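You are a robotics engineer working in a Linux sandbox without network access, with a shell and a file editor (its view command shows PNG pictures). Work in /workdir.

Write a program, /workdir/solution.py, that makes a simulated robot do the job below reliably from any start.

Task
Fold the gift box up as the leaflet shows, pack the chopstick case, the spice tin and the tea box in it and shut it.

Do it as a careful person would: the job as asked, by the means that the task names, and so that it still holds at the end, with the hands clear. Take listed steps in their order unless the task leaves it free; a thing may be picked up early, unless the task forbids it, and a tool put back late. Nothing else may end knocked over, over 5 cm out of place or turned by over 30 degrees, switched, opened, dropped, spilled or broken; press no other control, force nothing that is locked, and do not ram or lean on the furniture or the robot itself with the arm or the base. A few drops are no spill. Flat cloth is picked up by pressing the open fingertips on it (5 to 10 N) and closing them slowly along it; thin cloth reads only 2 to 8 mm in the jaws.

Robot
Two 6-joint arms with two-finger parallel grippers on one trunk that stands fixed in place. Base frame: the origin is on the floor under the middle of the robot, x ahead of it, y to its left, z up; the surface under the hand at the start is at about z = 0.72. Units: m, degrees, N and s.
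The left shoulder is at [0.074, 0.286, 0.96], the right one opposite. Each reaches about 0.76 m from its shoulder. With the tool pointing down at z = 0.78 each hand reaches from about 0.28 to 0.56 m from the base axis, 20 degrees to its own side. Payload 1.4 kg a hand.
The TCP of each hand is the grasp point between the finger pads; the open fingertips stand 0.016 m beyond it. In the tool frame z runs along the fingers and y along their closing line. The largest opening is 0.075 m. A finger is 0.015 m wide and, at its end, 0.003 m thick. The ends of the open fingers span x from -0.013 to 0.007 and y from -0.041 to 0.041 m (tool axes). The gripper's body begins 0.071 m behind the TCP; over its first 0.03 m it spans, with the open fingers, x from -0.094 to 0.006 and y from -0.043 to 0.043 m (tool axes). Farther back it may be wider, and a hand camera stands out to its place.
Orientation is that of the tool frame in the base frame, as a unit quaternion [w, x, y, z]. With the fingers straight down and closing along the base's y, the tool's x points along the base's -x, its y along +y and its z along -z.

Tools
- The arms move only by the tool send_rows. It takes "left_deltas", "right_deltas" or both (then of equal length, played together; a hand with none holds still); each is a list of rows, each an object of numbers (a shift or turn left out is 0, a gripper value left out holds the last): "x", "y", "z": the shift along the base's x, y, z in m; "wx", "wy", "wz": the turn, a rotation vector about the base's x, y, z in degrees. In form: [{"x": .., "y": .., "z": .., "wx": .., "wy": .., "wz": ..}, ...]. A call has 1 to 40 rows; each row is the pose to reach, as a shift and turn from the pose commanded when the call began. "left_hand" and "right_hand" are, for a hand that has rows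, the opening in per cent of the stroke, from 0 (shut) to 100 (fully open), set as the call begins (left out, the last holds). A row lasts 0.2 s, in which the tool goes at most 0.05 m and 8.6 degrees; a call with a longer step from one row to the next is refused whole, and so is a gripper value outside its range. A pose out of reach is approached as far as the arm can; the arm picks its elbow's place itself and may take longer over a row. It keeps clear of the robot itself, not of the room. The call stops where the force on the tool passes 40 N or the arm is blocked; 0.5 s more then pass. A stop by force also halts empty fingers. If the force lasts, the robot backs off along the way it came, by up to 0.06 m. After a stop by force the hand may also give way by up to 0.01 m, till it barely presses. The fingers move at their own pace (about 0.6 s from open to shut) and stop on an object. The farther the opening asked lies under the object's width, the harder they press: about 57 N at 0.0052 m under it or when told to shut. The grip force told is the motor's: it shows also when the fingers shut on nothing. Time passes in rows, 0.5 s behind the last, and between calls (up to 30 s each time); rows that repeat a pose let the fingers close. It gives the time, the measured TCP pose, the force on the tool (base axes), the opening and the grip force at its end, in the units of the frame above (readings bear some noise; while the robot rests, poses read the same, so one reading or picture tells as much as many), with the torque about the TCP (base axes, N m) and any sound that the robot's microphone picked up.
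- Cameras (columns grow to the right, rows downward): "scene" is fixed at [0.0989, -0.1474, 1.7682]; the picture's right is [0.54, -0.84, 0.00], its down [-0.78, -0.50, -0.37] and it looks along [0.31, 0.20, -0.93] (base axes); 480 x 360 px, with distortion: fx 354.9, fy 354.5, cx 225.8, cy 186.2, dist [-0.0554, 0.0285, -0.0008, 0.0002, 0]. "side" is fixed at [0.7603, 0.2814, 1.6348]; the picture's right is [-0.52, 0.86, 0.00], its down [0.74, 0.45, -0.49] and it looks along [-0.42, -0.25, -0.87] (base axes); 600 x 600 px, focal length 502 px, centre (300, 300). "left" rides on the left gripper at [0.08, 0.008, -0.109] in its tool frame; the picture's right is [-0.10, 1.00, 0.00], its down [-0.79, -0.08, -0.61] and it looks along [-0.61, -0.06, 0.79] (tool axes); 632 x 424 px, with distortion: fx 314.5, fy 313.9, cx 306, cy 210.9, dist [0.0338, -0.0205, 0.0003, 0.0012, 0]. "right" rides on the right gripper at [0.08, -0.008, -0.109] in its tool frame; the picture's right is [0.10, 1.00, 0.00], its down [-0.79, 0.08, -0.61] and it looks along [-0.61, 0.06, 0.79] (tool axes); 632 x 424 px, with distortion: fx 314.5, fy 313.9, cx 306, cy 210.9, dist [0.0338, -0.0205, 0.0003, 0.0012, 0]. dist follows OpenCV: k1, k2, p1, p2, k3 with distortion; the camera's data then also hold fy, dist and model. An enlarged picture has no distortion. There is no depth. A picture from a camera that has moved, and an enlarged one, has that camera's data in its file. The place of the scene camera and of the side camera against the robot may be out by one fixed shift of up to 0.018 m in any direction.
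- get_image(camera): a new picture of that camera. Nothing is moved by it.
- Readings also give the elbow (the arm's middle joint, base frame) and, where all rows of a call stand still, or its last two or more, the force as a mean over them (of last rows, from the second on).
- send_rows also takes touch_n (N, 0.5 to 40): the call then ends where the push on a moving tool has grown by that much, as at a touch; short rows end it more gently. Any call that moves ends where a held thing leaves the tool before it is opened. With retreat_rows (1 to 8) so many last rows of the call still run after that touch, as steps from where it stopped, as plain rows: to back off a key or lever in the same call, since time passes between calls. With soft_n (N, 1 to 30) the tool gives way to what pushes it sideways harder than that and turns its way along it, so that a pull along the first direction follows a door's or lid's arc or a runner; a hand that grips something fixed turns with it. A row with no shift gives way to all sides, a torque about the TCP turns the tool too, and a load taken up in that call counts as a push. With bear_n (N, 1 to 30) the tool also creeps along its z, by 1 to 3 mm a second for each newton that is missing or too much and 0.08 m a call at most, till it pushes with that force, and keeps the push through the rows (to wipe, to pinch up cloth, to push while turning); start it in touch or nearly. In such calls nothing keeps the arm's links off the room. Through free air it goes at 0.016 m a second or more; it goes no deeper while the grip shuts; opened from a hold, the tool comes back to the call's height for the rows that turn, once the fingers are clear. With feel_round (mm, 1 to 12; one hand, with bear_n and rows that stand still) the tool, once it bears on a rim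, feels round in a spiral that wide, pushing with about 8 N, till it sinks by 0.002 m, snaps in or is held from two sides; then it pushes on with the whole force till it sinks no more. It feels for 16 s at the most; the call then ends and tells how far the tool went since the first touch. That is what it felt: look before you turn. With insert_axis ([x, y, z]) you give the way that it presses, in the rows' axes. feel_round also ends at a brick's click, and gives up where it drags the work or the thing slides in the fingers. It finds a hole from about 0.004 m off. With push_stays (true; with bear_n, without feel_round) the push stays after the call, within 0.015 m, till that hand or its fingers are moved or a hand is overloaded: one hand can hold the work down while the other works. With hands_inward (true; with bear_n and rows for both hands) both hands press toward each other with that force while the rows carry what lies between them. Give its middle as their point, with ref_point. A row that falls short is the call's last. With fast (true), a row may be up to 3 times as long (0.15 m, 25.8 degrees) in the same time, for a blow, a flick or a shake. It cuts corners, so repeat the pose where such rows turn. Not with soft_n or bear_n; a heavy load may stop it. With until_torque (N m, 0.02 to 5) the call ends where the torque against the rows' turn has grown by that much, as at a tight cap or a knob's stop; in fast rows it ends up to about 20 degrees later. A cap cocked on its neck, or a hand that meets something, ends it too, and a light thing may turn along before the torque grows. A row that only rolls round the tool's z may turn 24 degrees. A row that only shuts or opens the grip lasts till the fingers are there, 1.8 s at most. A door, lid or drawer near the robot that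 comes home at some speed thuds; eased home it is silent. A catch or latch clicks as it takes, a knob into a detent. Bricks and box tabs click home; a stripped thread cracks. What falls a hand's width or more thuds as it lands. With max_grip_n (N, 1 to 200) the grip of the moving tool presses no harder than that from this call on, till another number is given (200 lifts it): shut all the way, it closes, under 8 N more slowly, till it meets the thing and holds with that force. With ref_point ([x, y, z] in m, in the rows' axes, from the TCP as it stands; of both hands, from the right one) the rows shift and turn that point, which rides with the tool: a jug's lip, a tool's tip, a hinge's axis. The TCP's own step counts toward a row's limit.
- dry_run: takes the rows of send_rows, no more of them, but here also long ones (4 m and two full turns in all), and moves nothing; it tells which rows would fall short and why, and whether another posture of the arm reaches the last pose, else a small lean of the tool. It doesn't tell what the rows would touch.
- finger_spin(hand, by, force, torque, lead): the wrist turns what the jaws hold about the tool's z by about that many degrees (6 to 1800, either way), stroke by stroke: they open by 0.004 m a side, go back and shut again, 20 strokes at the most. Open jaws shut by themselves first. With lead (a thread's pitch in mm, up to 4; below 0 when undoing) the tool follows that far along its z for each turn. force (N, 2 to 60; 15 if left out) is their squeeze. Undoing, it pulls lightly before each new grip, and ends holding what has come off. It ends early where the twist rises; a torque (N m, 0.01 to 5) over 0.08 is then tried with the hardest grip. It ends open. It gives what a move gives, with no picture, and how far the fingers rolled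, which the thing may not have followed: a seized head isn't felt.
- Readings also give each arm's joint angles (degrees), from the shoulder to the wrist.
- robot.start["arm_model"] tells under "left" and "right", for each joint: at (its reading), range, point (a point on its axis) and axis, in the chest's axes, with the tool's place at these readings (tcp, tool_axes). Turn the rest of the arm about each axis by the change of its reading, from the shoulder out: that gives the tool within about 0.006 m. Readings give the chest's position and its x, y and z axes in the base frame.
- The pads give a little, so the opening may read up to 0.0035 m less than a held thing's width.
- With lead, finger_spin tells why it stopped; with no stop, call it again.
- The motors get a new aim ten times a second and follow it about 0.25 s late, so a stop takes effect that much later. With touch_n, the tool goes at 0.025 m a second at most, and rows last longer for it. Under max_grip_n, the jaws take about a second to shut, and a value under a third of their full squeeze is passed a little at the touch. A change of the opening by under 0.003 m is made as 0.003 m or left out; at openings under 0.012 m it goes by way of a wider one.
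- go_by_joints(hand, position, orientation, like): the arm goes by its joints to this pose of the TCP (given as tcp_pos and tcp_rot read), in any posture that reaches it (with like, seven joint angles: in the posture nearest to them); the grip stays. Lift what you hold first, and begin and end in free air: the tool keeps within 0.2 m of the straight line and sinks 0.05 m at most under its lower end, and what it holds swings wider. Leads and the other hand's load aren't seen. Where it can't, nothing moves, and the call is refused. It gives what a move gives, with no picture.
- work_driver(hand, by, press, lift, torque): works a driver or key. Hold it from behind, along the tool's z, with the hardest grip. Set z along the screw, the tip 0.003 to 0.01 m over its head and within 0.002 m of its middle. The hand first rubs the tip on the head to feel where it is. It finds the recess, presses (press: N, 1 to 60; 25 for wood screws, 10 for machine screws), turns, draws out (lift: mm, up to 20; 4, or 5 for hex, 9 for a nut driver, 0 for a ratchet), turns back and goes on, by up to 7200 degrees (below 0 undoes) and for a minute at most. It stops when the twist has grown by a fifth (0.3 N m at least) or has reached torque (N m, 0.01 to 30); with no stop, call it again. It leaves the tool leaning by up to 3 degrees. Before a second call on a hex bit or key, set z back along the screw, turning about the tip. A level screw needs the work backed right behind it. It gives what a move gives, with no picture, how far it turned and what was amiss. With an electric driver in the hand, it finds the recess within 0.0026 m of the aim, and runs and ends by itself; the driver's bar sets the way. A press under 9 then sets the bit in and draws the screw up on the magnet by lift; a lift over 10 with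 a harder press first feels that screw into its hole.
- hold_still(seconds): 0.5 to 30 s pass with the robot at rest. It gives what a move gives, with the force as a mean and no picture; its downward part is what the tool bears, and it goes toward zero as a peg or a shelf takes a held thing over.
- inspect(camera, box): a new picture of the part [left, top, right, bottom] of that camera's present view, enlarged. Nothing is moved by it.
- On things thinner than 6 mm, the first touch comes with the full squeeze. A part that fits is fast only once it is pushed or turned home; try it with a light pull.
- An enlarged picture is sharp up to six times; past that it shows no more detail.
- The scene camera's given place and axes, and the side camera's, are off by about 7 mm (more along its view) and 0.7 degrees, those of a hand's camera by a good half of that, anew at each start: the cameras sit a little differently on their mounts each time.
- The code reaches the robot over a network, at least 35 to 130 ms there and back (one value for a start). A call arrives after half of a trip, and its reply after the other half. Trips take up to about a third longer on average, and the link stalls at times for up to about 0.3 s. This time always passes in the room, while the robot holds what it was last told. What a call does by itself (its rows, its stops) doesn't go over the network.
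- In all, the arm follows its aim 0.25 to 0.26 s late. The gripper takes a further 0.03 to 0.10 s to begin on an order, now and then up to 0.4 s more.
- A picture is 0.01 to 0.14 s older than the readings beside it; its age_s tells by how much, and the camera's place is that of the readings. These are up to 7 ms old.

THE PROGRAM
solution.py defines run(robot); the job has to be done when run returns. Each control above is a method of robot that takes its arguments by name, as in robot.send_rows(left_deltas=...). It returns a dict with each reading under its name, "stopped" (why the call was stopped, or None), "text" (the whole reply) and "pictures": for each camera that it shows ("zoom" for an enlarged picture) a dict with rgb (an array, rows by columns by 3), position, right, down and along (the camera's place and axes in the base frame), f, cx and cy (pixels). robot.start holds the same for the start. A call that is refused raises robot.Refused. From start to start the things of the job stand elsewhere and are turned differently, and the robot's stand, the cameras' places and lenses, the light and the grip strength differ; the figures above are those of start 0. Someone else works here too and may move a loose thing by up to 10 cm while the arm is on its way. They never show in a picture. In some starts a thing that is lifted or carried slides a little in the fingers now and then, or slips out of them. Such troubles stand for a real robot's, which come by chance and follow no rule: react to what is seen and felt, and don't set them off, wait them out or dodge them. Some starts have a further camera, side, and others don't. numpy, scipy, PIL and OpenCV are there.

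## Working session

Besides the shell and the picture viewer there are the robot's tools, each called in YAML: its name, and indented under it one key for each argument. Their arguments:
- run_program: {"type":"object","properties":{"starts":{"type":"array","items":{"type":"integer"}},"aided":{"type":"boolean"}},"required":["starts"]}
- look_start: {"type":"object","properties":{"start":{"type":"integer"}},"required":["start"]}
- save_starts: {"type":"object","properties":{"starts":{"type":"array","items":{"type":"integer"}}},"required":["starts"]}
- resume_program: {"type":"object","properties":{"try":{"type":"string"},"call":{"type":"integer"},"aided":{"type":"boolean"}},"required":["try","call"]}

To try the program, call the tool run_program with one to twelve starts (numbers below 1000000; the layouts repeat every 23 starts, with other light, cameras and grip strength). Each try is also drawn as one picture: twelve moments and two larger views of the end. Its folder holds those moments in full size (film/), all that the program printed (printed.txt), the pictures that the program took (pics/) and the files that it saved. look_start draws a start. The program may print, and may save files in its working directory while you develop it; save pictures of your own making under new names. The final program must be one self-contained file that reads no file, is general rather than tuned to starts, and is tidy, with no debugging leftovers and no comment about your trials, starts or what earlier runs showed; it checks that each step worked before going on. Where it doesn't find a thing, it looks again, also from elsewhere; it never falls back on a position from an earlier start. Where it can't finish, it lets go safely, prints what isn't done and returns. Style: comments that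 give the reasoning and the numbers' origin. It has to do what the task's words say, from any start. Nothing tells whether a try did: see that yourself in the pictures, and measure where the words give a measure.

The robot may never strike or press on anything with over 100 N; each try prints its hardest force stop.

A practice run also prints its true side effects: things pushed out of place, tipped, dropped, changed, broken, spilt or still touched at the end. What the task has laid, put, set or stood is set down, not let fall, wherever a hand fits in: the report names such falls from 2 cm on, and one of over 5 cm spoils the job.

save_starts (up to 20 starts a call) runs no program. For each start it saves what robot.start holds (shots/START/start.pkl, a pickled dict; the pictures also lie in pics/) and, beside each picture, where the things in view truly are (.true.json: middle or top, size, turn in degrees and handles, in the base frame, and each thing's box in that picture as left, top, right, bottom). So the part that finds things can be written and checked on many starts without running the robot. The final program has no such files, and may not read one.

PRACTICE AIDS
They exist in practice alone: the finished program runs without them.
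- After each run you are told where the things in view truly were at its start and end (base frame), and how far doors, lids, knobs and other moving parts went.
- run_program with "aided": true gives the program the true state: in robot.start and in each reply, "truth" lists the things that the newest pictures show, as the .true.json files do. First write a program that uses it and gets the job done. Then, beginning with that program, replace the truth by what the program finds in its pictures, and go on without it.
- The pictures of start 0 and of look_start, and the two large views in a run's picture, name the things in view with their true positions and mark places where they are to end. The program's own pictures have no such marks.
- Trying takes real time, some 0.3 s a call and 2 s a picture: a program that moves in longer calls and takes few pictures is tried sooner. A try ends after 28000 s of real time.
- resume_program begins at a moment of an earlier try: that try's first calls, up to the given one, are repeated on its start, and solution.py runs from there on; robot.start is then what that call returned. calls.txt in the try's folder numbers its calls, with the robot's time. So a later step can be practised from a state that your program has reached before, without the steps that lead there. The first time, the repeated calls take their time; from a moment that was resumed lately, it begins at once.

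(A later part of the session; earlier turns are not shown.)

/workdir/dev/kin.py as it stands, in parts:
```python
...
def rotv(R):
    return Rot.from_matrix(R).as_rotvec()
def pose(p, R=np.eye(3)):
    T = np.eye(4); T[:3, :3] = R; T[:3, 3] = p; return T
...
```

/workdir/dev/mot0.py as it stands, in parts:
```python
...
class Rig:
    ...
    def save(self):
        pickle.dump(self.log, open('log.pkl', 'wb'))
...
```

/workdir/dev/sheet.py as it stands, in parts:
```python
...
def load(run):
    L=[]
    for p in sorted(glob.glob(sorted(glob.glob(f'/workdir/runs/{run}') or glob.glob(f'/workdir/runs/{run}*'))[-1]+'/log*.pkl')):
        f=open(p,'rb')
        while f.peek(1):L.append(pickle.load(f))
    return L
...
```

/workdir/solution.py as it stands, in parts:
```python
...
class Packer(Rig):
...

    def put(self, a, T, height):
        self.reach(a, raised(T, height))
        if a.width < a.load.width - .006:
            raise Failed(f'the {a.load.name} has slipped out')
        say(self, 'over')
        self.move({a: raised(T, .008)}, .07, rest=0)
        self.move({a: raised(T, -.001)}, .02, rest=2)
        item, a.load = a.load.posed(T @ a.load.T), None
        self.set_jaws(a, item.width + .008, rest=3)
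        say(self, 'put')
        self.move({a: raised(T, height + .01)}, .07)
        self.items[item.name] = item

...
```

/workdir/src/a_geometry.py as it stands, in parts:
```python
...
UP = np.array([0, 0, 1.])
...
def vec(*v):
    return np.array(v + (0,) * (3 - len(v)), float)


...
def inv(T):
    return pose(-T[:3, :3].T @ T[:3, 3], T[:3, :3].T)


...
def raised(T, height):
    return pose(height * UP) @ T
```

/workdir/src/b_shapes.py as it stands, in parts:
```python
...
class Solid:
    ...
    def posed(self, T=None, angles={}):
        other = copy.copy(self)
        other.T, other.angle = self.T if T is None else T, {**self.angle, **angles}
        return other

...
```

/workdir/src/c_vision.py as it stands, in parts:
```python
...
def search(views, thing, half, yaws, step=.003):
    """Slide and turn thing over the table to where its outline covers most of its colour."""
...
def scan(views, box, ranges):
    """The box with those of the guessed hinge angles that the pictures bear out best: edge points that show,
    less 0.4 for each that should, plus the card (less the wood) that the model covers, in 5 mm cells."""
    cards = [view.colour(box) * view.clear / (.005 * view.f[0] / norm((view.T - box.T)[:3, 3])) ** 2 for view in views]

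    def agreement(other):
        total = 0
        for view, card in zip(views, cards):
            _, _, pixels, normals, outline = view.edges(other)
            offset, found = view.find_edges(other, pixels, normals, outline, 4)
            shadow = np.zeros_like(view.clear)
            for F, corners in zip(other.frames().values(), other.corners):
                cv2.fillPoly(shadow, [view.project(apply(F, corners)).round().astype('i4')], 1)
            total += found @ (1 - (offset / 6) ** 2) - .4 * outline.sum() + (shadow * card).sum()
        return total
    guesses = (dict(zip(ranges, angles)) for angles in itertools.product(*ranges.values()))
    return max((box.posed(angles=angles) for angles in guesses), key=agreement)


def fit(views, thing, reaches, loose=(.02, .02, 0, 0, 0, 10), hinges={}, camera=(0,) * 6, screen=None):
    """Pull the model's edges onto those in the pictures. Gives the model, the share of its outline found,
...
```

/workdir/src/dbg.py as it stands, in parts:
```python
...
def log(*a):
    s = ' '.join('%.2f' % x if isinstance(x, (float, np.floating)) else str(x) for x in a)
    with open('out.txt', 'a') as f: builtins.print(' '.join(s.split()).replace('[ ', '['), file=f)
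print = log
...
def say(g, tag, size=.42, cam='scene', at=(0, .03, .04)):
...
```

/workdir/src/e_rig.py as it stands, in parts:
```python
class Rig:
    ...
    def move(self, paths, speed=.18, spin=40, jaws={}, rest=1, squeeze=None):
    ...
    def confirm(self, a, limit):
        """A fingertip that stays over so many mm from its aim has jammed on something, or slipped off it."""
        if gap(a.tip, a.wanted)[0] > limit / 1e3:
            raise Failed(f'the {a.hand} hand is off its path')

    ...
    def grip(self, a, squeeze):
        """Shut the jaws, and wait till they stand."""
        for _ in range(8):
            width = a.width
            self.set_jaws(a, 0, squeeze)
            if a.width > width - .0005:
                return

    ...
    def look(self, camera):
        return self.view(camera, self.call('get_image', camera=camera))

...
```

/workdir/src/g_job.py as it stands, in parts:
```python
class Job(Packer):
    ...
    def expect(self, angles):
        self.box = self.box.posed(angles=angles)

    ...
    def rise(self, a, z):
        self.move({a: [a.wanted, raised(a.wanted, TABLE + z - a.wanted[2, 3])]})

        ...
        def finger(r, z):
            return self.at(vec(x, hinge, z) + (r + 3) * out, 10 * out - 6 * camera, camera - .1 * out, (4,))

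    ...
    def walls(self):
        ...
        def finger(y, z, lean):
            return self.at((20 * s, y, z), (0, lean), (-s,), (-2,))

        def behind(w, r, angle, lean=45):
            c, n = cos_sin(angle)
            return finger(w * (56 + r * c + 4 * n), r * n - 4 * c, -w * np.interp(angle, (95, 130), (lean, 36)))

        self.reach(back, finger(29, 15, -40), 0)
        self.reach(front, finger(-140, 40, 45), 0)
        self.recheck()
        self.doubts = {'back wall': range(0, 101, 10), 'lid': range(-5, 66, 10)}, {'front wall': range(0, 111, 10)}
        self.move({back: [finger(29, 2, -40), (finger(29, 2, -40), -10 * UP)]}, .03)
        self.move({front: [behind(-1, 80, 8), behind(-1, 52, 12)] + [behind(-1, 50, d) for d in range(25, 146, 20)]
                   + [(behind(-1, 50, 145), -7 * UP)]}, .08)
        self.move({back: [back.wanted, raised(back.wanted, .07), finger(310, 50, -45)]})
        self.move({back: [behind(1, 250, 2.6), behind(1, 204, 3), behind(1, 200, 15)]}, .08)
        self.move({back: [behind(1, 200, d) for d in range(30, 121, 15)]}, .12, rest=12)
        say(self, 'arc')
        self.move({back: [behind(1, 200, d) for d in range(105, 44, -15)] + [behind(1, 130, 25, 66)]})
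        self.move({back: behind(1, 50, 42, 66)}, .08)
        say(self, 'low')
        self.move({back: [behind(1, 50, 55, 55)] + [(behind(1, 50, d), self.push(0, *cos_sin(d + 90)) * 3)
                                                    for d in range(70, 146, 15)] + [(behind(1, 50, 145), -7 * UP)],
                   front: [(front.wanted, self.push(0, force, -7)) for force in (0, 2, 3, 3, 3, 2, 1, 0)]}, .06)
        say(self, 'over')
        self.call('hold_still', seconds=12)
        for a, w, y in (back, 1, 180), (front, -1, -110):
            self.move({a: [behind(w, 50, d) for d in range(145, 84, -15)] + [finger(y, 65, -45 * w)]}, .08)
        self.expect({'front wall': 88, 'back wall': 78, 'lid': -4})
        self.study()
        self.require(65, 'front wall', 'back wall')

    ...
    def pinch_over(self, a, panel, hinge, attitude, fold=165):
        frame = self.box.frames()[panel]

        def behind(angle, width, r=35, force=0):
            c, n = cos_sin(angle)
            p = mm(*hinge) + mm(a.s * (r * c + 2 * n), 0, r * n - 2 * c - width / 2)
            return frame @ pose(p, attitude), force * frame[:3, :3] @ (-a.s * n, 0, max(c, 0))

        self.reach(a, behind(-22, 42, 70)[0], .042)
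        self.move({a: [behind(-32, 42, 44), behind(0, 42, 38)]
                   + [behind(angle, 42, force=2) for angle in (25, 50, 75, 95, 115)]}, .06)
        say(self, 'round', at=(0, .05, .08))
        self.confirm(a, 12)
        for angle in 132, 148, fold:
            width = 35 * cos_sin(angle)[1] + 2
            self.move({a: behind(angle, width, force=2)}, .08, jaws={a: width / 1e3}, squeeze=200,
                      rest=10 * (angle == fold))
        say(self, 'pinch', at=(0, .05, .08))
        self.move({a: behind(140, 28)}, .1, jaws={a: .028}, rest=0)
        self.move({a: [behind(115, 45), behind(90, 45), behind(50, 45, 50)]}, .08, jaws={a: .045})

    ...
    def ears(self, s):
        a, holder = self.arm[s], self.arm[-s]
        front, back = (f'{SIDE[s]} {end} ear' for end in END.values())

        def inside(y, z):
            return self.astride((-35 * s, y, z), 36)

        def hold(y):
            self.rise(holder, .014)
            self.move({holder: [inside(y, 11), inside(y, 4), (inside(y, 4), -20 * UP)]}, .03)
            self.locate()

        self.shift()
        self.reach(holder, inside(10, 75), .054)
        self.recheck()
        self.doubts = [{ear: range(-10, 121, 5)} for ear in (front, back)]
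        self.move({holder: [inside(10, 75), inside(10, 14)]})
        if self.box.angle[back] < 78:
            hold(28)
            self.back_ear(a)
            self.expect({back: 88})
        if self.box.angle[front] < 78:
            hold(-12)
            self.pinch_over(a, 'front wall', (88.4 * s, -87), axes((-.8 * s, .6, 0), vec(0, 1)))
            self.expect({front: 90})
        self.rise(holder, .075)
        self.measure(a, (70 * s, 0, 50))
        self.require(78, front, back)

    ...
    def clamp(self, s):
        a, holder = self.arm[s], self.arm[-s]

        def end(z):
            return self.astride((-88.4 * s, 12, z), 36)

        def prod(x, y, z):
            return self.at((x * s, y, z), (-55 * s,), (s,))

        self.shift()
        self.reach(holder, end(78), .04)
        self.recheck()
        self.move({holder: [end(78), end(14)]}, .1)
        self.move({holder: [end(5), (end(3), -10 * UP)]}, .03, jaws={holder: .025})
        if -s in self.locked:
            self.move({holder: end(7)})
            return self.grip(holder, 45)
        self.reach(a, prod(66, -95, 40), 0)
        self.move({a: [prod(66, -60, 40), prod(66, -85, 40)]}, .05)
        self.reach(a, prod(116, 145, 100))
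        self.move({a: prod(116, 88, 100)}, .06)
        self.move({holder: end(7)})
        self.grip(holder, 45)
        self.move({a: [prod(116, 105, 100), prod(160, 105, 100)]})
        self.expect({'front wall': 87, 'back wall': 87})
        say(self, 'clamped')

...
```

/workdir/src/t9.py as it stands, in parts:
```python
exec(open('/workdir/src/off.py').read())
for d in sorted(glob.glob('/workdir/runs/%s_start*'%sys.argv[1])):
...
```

View /workdir/dev/t.png

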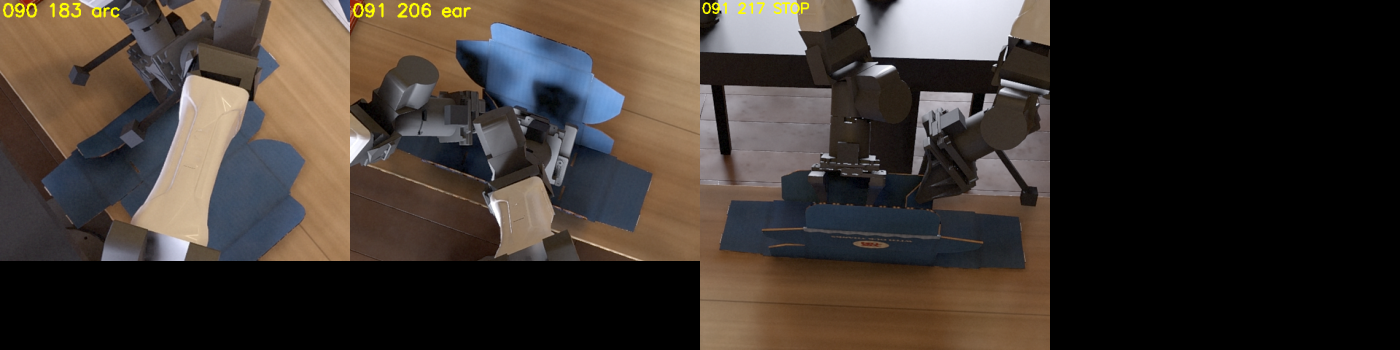

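```bash
cd /workdir && ls runs/092_start31 runs/092_start31/film; python3 - <<'E'
from PIL import Image
im=Image.open('/workdir/runs/092_start31/film.png'); print(im.size); W,H=im.size
im=im.crop((0,int(H*.5),W,H)); im.thumbnail((1400,900)); im.save('/workdir/dev/t.png')
E
for s in 1 18 20 21 23; do R=088 S=$s FROM="CHECKPOINT tuck" src/l | grep close | cut -d' ' -f4- | tr '\n' ' '; echo; done
```

```text
runs/092_start31:
calls.txt
film
film.png
log11.pkl
out.txt
pics
printed.txt
solution.py

runs/092_start31/film:
00_0s.png
01_42s.png
02_84s.png
03_131s.png
04_190s.png
05_278s.png
06_404s.png
07_578s.png
08_792s.png
09_935s.png
10_1101s.png
11_1271s.png
(1280, 1000)
[-2 54 165] e[0 -2 3] w56 [-2 50 163] e[0 -2 1] w47 [-1 -35 78] e[1 -7 -6] w38 [-3 -30 85] e[-2 5 -1] w38 [3 -47 63] e[4 -4 1] w48 
[1 66 169] e[2 2 5] w56 [0 62 169] e[2 2 5] w47 [0 -33 79] e[2 -5 -6] w38 [-3 -30 83] e[-1 5 -3] w38 [3 -41 65] e[5 2 2] w48 
[0 63 173] e[1 0 9] w57 [-1 59 170] e[1 2 7] w48 [1 -36 78] e[3 -8 -7] w38 [-3 -30 84] e[-1 5 -1] w38 [3 -43 63] e[5 0 1] w48 
[0 59 165] e[2 0 2] w56 [0 56 165] e[1 0 2] w48 [-1 -35 79] e[1 -7 -5] w38 [-3 -30 86] e[-2 5 0] w38 [5 -43 62] e[6 -1 0] w48 
[0 57 166] e[1 -2 3] w56 [-1 54 166] e[1 0 4] w47 [-1 -35 80] e[1 -7 -5] w38 [-1 -29 85] e[0 6 0] w38 [5 -45 63] e[6 -2 1] w48 
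```

View /workdir/dev/t.png

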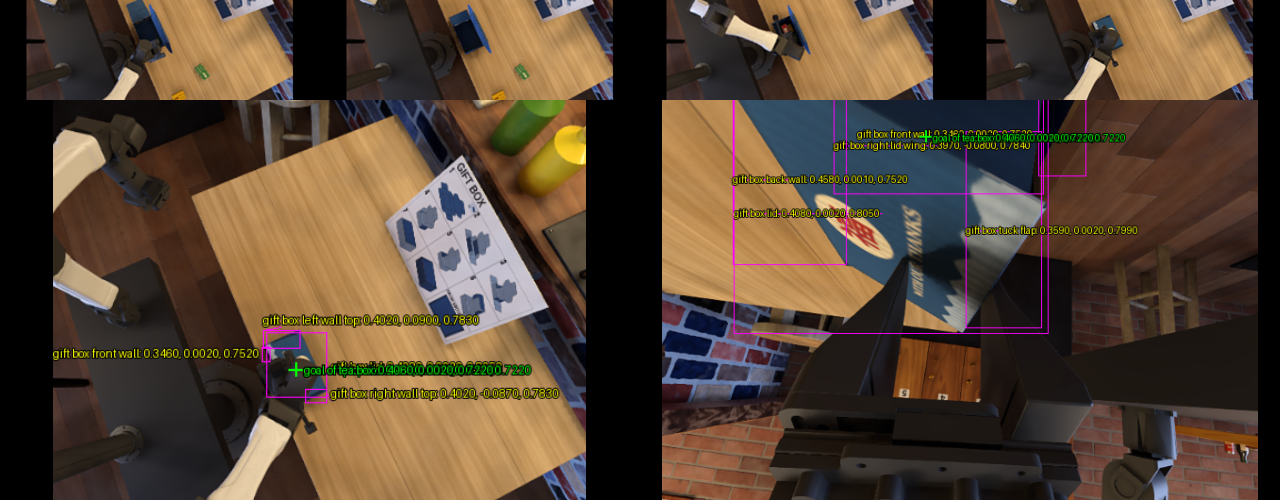

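```bash
cd /workdir && for d in runs/088_start*; do grep -E "spot|taken|^packed" $d/out.txt | grep -B4 "^packed" | grep -v "^--" | awk -v d=${d#runs/088_} '/spot/{sub(/.*spot /,""); s=s" | "$0} /^packed/{print d, s, $0; s=""}' | sed -E 's/(chopstick|spice|tea) (case|tin|box)/\2/g' | cut -c1-190; done | grep case; grep -h packed runs/088_start*/out.txt | grep " 20\." | tr -d '\n' | sed 's/packed//g; s/ 20. //g'; echo; R=088 S=19 FROM="#283" src/l | head -12
```

```text
start1  | case 0.64 85 0.96 [1. -2. 0.] | case 0.96 62 0.42 [2. -1. 2.] | case 0.81 55 0.71 [-0. 1. -0.] packed [2. 5.6 37. ]
start18  | case 0.69 82 0.95 [2. -1. -0.] | case 0.82 111 0.75 [2. -0. -1.] | case 0.81 61 0.78 [0. 1. -1.] packed [-0.5 6.4 37. ]
start20  | case 0.75 79 0.91 [1. -4. 0.] | case 1.24 119 0.77 [-0. -4. -1.] | case 0.88 45 0.58 [0. 1. 1.] packed [0.4 7.2 37. ]
start21  | case 0.75 87 0.98 [2. 2. 0.] | case 1.00 73 0.47 [1. -1. -0.] | case 0.82 50 0.65 [-1. -2. 1.] packed [5.4 5.7 37. ]
start23  | case 0.76 82 0.94 [2. 2. 1.] | case 0.97 66 0.46 [1. -1. 1.] | case 0.88 46 0.59 [-0. 1. -0.] packed [-0.5 6.7 37. ]
start31  | case 0.66 77 0.88 [-0. -2. -1.] | case 0.16 46 0.35 [12. 1. -1.] | case 0.76 61 0.78 [0. 1. -0.] packed [11.5 5.6 37. ]
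 [-29.2 3.6] [31.5 -1.3] [-27.8 4.2] [32.8 -0.9] [-28.9 1.4] [31.5 -0.7] [-29.4 4.2] [30.6 2.2] [-31.6 4.9] [30.5 -1.1] [-30.4 6.] [31. 1.8]
== 088_start19
#283 locate 268 0.89 err [0. 0.1 0.2] lfe 94/88
#293 clamped L [-89 15 9] e[-1 2 2] R [164 105 99] e[4 0 -1]
#294 locate 268 0.89 err [0.3 0.1 0.8] bw 87/57 lfe 94/87
side: the box is not where and as it should be
#303 locate 197 0.48 err [0.2 -0.1 0.3]
#305 locate 197 0.48 err [0.3 -0.1 0.3] bw 90/57 lfe 94/87
side: the box is not where and as it should be
#310 locate 198 0.49 err [0.1 -0.2 0.3]
#312 locate 198 0.49 err [0.2 -0.2 0.3] bw 90/57 lfe 94/87
side: the box is not where and as it should be
[('run', 1564), ('attempt', 1040)] Failed('five tries have failed')
```

```bash
cd /workdir && cat > /tmp/e.py <<'E'
import sys; sys.path.insert(0,'/workdir/src'); from ed import *
sub('c',"    return max((box.posed(angles=angles) for angles in guesses), key=agreement)","    return max(box, *(box.posed(angles=angles) for angles in guesses), key=agreement)")
sub('f',"""        say(self, 'over')
        self.move({a: raised(T, .008)}, .07, rest=0)
""","""        T = T @ self.slide(a)
        say(self, 'over')
        self.move({a: [raised(T, height), raised(T, .008)]}, .07, rest=0)
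""")
sub('f',"""    def put(self""","""    def slide(self, a):
        views, before = [self.look(a.hand)], a.load.T
        held = a.load.posed(a.tip @ before, dict.fromkeys(a.load.panels, -150))
        seen = fit(views, search(views, held, (.024, .024), [0], .002)[0], (12, 8, 4), (.01, .002, .004, 0, 6, 2))
        offset = np.clip((inv(held.T) @ seen.T)[0, 3], -.015, .015)
        log('slide', seen.points, seen.share, (inv(held.T) @ seen.T)[:3, 3] * 1e3, rotv(inv(held.T) @ seen.T))
        a.load = a.load.posed(before @ pose(vec(offset * (seen.share > .4))))
        return before @ inv(a.load.T)

    def put(self""")
sub('g',"{'front wall': range(0, 111, 10)}","{'front wall': range(0, 81, 10)}")
sub('g',"""        self.move({back: [back.wanted, raised(back.wanted, .07), finger(310, 50, -45)]})
        self.move({back: [behind(1, 250, 2.6), behind(1, 204, 3), behind(1, 200, 15)]}, .08)
        self.move({back: [behind(1, 200, d) for d in range(30, 121, 15)]}, .12, rest=12)
""","""        self.rise(back, .072)
        if self.box.angle['tuck flap'] > 31:
            self.move({back: finger(205, 50, -20)})
            self.move({back: [finger(245, 38, -20), finger(270, 4, -20)]}, .06, rest=10)
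        self.move({back: finger(310, 50, -55)})
        self.move({back: [behind(1, 250, 2.6, 55), behind(1, 202, 3, 55), behind(1, 196, 6, 55)]}, .08)
        self.move({back: [behind(1, 196, d) for d in range(15, 121, 15)]}, .12, rest=12)
""")
sub('g',"[behind(1, 200, d) for d in range(105, 44, -15)]","[behind(1, 196, d) for d in range(105, 44, -15)]")
sub('g',"""        self.confirm(a, 12)
        for angle in 132, 148, fold:""","""        self.confirm(a, 12)
        self.move({self.arm[-a.s]: (self.arm[-a.s].wanted, -8 * UP)}, rest=0)
        for angle in 132, 148, fold:""")
sub('g',"            self.expect({back: 88})\n","            self.expect({back: 88, 'back wall': min(self.box.angle['back wall'], 67)})\n")
sub('g',"""            hold(-12)
""","""            self.expect({'front wall': min(self.box.angle['front wall'], 82)})
            hold(-12)
""")
sub('g',"""        self.move({holder: end(7)})
        self.grip(holder, 45)
        self.move({a: [prod""","""        say(self, 'prod', cam='side')
        self.move({holder: end(7)})
        self.grip(holder, 45)
        say(self, 'gripped', cam='side')
        self.move({a: [prod""")
E
python3 /tmp/e.py; ONCE=1 SHOW=clamp,stay src/mk 088_start19/ears/sides 088_start22/edges/walls 088_start31/sides/shut
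```

```text
(no output)
```

resume_program:
  try: "088_start22"
  call: 161
  aided: true

```text
start 22: the program ran to its end; ended at 450 s after 40 calls; force stops 0; side effects: none; picture: runs/093_start22/film.png
truly, at the start (base frame, m): gift box middle [0.404, 0.079, 0.721], turned 179.0 degrees; chopstick case middle [0.383, 0.356, 0.728], turned 117.0 degrees; gift box inside top [0.404, 0.075, 0.722], turned 179.0 degrees; spice tin middle [0.348, -0.298, 0.729], turned 100.0 degrees; tea box middle [0.525, -0.253, 0.729], turned 178.0 degrees; gift box front wall middle [0.405, 0.165, 0.721], turned to 0.0 degrees (shut 90.0, open 0.0); gift box right front ear middle [0.292, 0.166, 0.721], turned to -0.0 degrees (shut 90.0, open 0.0); gift box right outer wall middle [0.282, 0.08, 0.721], turned to -0.0 degrees (shut 90.0, open 0.0); gift box right wall top middle [0.249, 0.081, 0.721], turned to -0.0 degrees (shut 90.0, open 0.0); gift box left front ear middle [0.518, 0.162, 0.721], turned to -0.0 degrees (shut 90.0, open 0.0); gift box right lid wing middle [0.296, -0.094, 0.721], turned to 0.0 degrees (shut 90.0, open 0.0); gift box right inner wall middle [0.216, 0.081, 0.721], turned to -0.0 degrees (shut 90.0, open 0.0); gift box lid middle [0.402, -0.094, 0.721], turned to -0.0 degrees (shut 90.0, open 0.0); gift box right back ear middle [0.29, -0.005, 0.721], turned to 0.0 degrees (shut 90.0, open 0.0); gift box back wall middle [0.403, -0.008, 0.721], turned to -0.0 degrees (shut 90.0, open 0.0); gift box left outer wall middle [0.526, 0.077, 0.721], turned to -0.0 degrees (shut 90.0, open 0.0)
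truly, at the end (base frame, m): gift box middle [0.385, 0.027, 0.721], turned 178.0 degrees; chopstick case middle [0.387, 0.369, 0.728], turned -180.0 degrees; gift box inside top [0.385, 0.023, 0.722], turned 178.0 degrees; spice tin middle [0.351, -0.373, 0.729], turned -180.0 degrees; tea box middle [0.535, -0.372, 0.729], turned 180.0 degrees; gift box tuck flap middle [0.382, -0.075, 0.912], turned to 31.6 degrees (shut 90.0, open 0.0)
truly, parts that move: gift box front wall turns from 90 (shut) to 0 (open) degrees: 0 at the start, 0 to 147 on the way, 87.9 at the end; gift box right front ear turns from 90 (shut) to 0 (open) degrees: -0 at the start, -12.8 to -0 on the way, -0.7 at the end; gift box right outer wall turns from 90 (shut) to 0 (open) degrees: -0 at the start, -0 to -0 on the way, 0 at the end; gift box right wall top turns from 90 (shut) to 0 (open) degrees: -0 at the start, -0 to -0 on the way, -0 at the end; gift box left front ear turns from 90 (shut) to 0 (open) degrees: -0 at the start, -12.8 to -0 on the way, -0.7 at the end; gift box right lid wing turns from 90 (shut) to 0 (open) degrees: 0 at the start, 0 to 0.1 on the way, 0.1 at the end; gift box right inner wall turns from 90 (shut) to 0 (open) degrees: -0 at the start, -0 to -0 on the way, -0 at the end; gift box lid turns from 90 (shut) to 0 (open) degrees: -0 at the start, -25.8 to 9.5 on the way, -10.4 at the end
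```

resume_program:
  try: "088_start19"
  call: 242
  aided: true

```text
start 19: the program ran to its end; ended at 585 s after 30 calls; force stops 0; side effects: gift box right side is still touched; gift box right inner is still touched; picture: runs/094_start19/film.png
truly, at the start (base frame, m): gift box middle [0.493, 0.026, 0.721], turned 26.0 degrees; chopstick case middle [0.584, 0.291, 0.728], turned 78.0 degrees; gift box inside top [0.492, 0.029, 0.722], turned 26.0 degrees; spice tin middle [0.465, -0.256, 0.729], turned -12.0 degrees; tea box middle [0.563, -0.457, 0.729], turned -132.0 degrees; gift box left front ear middle [0.429, -0.1, 0.721], turned to -0.0 degrees (shut 90.0, open 0.0); gift box left inner wall middle [0.324, -0.056, 0.721], turned to -0.0 degrees (shut 90.0, open 0.0); gift box left lid wing middle [0.322, 0.137, 0.721], turned to 0.0 degrees (shut 90.0, open 0.0); gift box left wall top middle [0.353, -0.042, 0.721], turned to -0.0 degrees (shut 90.0, open 0.0); gift box left back ear middle [0.354, 0.053, 0.721], turned to 0.0 degrees (shut 90.0, open 0.0); gift box left outer wall middle [0.383, -0.027, 0.721], turned to -0.0 degrees (shut 90.0, open 0.0); gift box lid middle [0.418, 0.181, 0.721], turned to -0.0 degrees (shut 90.0, open 0.0); gift box back wall middle [0.455, 0.104, 0.721], turned to -0.0 degrees (shut 90.0, open 0.0); gift box tuck flap middle [0.382, 0.256, 0.721], turned to -0.0 degrees (shut 90.0, open 0.0); gift box front wall middle [0.531, -0.052, 0.721], turned to 0.0 degrees (shut 90.0, open 0.0); gift box right lid wing middle [0.513, 0.229, 0.721], turned to 0.0 degrees (shut 90.0, open 0.0)
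truly, at the end (base frame, m): gift box middle [0.417, 0.009, 0.721], turned -91.0 degrees; chopstick case middle [0.519, 0.369, 0.728], turned -1.0 degrees; gift box inside top [0.421, 0.009, 0.722], turned -91.0 degrees; spice tin middle [0.36, -0.373, 0.729], turned -1.0 degrees; tea box middle [0.563, -0.457, 0.729], turned -132.0 degrees; gift box right wall top middle [0.415, -0.081, 0.785], turned to 16.4 degrees (shut 90.0, open 0.0); gift box right inner wall middle [0.415, -0.054, 0.773], turned to 103.1 degrees (shut 90.0, open 0.0); gift box right outer wall middle [0.415, -0.082, 0.752], turned to 89.6 degrees (shut 90.0, open 0.0); gift box right front ear middle [0.383, -0.078, 0.751], turned to 91.4 degrees (shut 90.0, open 0.0); gift box right back ear middle [0.464, -0.08, 0.759], turned to 89.6 degrees (shut 90.0, open 0.0); gift box front wall middle [0.36, 0.01, 0.752], turned to 88.8 degrees (shut 90.0, open 0.0); gift box back wall middle [0.488, 0.008, 0.748], turned to 60.0 degrees (shut 90.0, open 0.0); gift box right lid wing middle [0.537, -0.099, 0.818], turned to -1.5 degrees (shut 90.0, open 0.0); gift box lid middle [0.538, 0.006, 0.818], turned to -8.7 degrees (shut 90.0, open 0.0); gift box left front ear middle [0.387, 0.099, 0.751], turned to 88.9 degrees (shut 90.0, open 0.0); gift box left back ear middle [0.468, 0.099, 0.759], turned to 84.4 degrees (shut 90.0, open 0.0)
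truly, parts that move: gift box left front ear turns from 90 (shut) to 0 (open) degrees: -0 at the start, -14.3 to 170.2 on the way, 88.9 at the end; gift box left inner wall turns from 90 (shut) to 0 (open) degrees: -0 at the start, -0 to -0 on the way, -0 at the end; gift box left lid wing turns from 90 (shut) to 0 (open) degrees: 0 at the start, 0 to 0 on the way, 0 at the end; gift box left wall top turns from 90 (shut) to 0 (open) degrees: -0 at the start, -0 to -0 on the way, 0 at the end; gift box left back ear turns from 90 (shut) to 0 (open) degrees: 0 at the start, -2.3 to 150.7 on the way, 84.4 at the end; gift box left outer wall turns from 90 (shut) to 0 (open) degrees: -0 at the start, -0.1 to 6.7 on the way, 0.7 at the end; gift box lid turns from 90 (shut) to 0 (open) degrees: -0 at the start, -20.8 to 9.7 on the way, -8.7 at the end; gift box back wall turns from 90 (shut) to 0 (open) degrees: -0 at the start, -0 to 139.3 on the way, 60 at the end
```

resume_program:
  try: "088_start31"
  call: 434
  aided: true

```text
start 31: the program ran to its end; ended at 1287 s after 133 calls; force stops 1, the hardest at 40 N; side effects: none; picture: runs/095_start31/film.png
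truly, at the start (base frame, m): gift box middle [0.478, 0.077, 0.721], turned -72.0 degrees; chopstick case middle [0.542, 0.48, 0.728], turned -37.0 degrees; gift box inside top [0.482, 0.078, 0.722], turned -72.0 degrees; spice tin middle [0.408, -0.256, 0.729], turned -64.0 degrees; tea box middle [0.666, -0.178, 0.729], turned 104.0 degrees; gift box left front ear middle [0.363, 0.159, 0.721], turned to -0.0 degrees (shut 90.0, open 0.0); gift box right front ear middle [0.431, -0.057, 0.721], turned to -0.0 degrees (shut 90.0, open 0.0); gift box left outer wall middle [0.441, 0.193, 0.721], turned to -0.0 degrees (shut 90.0, open 0.0); gift box left wall top middle [0.431, 0.225, 0.721], turned to 0.0 degrees (shut 90.0, open 0.0); gift box front wall middle [0.395, 0.05, 0.721], turned to 0.0 degrees (shut 90.0, open 0.0); gift box left inner wall middle [0.421, 0.256, 0.721], turned to 0.0 degrees (shut 90.0, open 0.0); gift box right outer wall middle [0.515, -0.04, 0.721], turned to -0.0 degrees (shut 90.0, open 0.0); gift box right wall top middle [0.525, -0.071, 0.721], turned to 0.0 degrees (shut 90.0, open 0.0); gift box right inner wall middle [0.535, -0.103, 0.721], turned to 0.0 degrees (shut 90.0, open 0.0); gift box left back ear middle [0.525, 0.21, 0.721], turned to 0.0 degrees (shut 90.0, open 0.0); gift box back wall middle [0.561, 0.103, 0.721], turned to -0.0 degrees (shut 90.0, open 0.0)
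truly, at the end (base frame, m): gift box middle [0.386, -0.004, 0.721], turned -91.0 degrees; chopstick case middle [0.398, -0.011, 0.748], turned -90.0 degrees; gift box inside top [0.39, -0.004, 0.722], turned -91.0 degrees; spice tin middle [0.397, 0.026, 0.731], turned -1.0 degrees; tea box middle [0.393, -0.037, 0.731], turned 179.0 degrees; gift box right wall top middle [0.384, -0.093, 0.783], turned to 92.0 degrees (shut 90.0, open 0.0); gift box right front ear middle [0.353, -0.092, 0.751], turned to 89.5 degrees (shut 90.0, open 0.0); gift box right lid wing middle [0.384, -0.086, 0.758], turned to 92.1 degrees (shut 90.0, open 0.0); gift box front wall middle [0.33, -0.003, 0.752], turned to 89.4 degrees (shut 90.0, open 0.0); gift box tuck flap middle [0.332, -0.003, 0.751], turned to 88.1 degrees (shut 90.0, open 0.0); gift box right inner wall middle [0.384, -0.09, 0.752], turned to 87.6 degrees (shut 90.0, open 0.0); gift box right outer wall middle [0.384, -0.095, 0.752], turned to 89.6 degrees (shut 90.0, open 0.0); gift box lid middle [0.387, -0.004, 0.781], turned to 91.5 degrees (shut 90.0, open 0.0); gift box right back ear middle [0.415, -0.093, 0.75], turned to 89.5 degrees (shut 90.0, open 0.0); gift box left wall top middle [0.388, 0.085, 0.783], turned to 87.2 degrees (shut 90.0, open 0.0); gift box back wall middle [0.442, -0.005, 0.752], turned to 90.7 degrees (shut 90.0, open 0.0)
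truly, parts that move: gift box left front ear turns from 90 (shut) to 0 (open) degrees: -0 at the start, -26.5 to 169.8 on the way, 89.5 at the end; gift box right front ear turns from 90 (shut) to 0 (open) degrees: -0 at the start, -26.5 to 168.2 on the way, 89.5 at the end; gift box left outer wall turns from 90 (shut) to 0 (open) degrees: -0 at the start, -0.4 to 90.4 on the way, 89.6 at the end; gift box left wall top turns from 90 (shut) to 0 (open) degrees: 0 at the start, 0 to 104 on the way, 87.2 at the end; gift box front wall turns from 90 (shut) to 0 (open) degrees: 0 at the start, 0 to 151.6 on the way, 89.4 at the end; gift box left inner wall turns from 90 (shut) to 0 (open) degrees: 0 at the start, 0 to 110.4 on the way, 92.1 at the end; gift box right outer wall turns from 90 (shut) to 0 (open) degrees: -0 at the start, -0 to 90.4 on the way, 89.6 at the end; gift box right wall top turns from 90 (shut) to 0 (open) degrees: 0 at the start, 0 to 103.6 on the way, 92 at the end
```

```bash
cd /workdir && R=093 src/l | tail -5; R=094 src/l | cut -c1-150;  R=095 src/l "locate|taken|put|round|pinch|over"
```

```text
#185 arc L [-19 -22 23] e[-1 -5 -9] R [-19 -39 173] e[-1 0 1]
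#187 low L [-19 -22 23] e[-1 -5 -9] R [-17 95 29] e[1 -1 -1]
#188 over L [-19 -22 23] e[-1 -4 -9] R [-18 17 32] e[0 -1 0]
#201 locate 606 0.71 err [-0.4 -0.6 0.2] fw 89 bw 79 lid -10
CHECKPOINT walls 201 t=450 21:16:45
== 094_start19
#244 locate 245 0.94 err [0.4 0.5 0.2] lfe 94/78
#251 prod L [-87 8 1] e[1 -3 -2] w25 R [116 88 99] e[0 1 -1] | bw=56 lbe=84 lfe=78 lid=-9 rlw=-2 | box 411 0 -91
#255 gripped L [-88 11 7] e[1 0 -1] R [116 89 99] e[0 1 -1] | bw=57 lbe=86 lfe=86 lid=-9 rlw=-2 | box 410 -2 -91
#257 clamped L [-87 11 7] e[2 0 0] R [164 106 100] e[4 1 0] | bw=57 lbe=87 lfe=87 rlw=-2 | box 410 -2 -92
#258 locate 168 0.46 err [-0.1 3. -0.3] bw 87/57 lfe 94/87
#264 under L [-90 5 4] e[0 -3 -3] R [190 -2 62] e[2 2 -1] w43
#265 up L [-90 6 5] e[1 -2 -2] R [107 -2 73] e[2 1 0] w43
#266 open L [-90 6 5] e[1 -2 -2] R [77 -5 60] e[-3 -2 1] w43
#272 in R [63 6 50] e[-17 9 11] w35
[('run', 1581), ('<module>', 1), ('side', 1365), ('confirm', 628)] Failed('the right hand is off its path')
== 095_start31
slide 10 0.28 [13.6 -0.9 -0.4] [-0. 2.5 -0.3]
packed [-30.3 0.6 20. ]
slide 13 0.34 [11.9 -0.7 -0.8] [-0. 1.5 -0.3]
packed [31.1 1.7 20. ]
slide 25 0.71 [-1.4 -0.2 -0.3] [-0. 0.1 -0.4]
packed [5.1 6.4 37. ]
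CHECKPOINT pack 494 t=1112 21:42:37
CHECKPOINT wings 540 t=1210 21:44:50
#548 twist 16 L [-98 -25 284] e[6 -1 3] R [49 48 176] e[1 -1 1] w1
CHECKPOINT tuck 555 t=1252 21:45:40
#558 close R [1 48 154] e[2 -6 -8] w56
#559 close R [3 43 154] e[5 -7 -7] w47
#560 close R [0 -30 81] e[2 -3 -3] w38
#561 close R [-6 -22 93] e[-4 12 8] w39
#562 close R [1 -44 68] e[3 -2 6] w48
CHECKPOINT shut 567 t=1286 21:46:26
```

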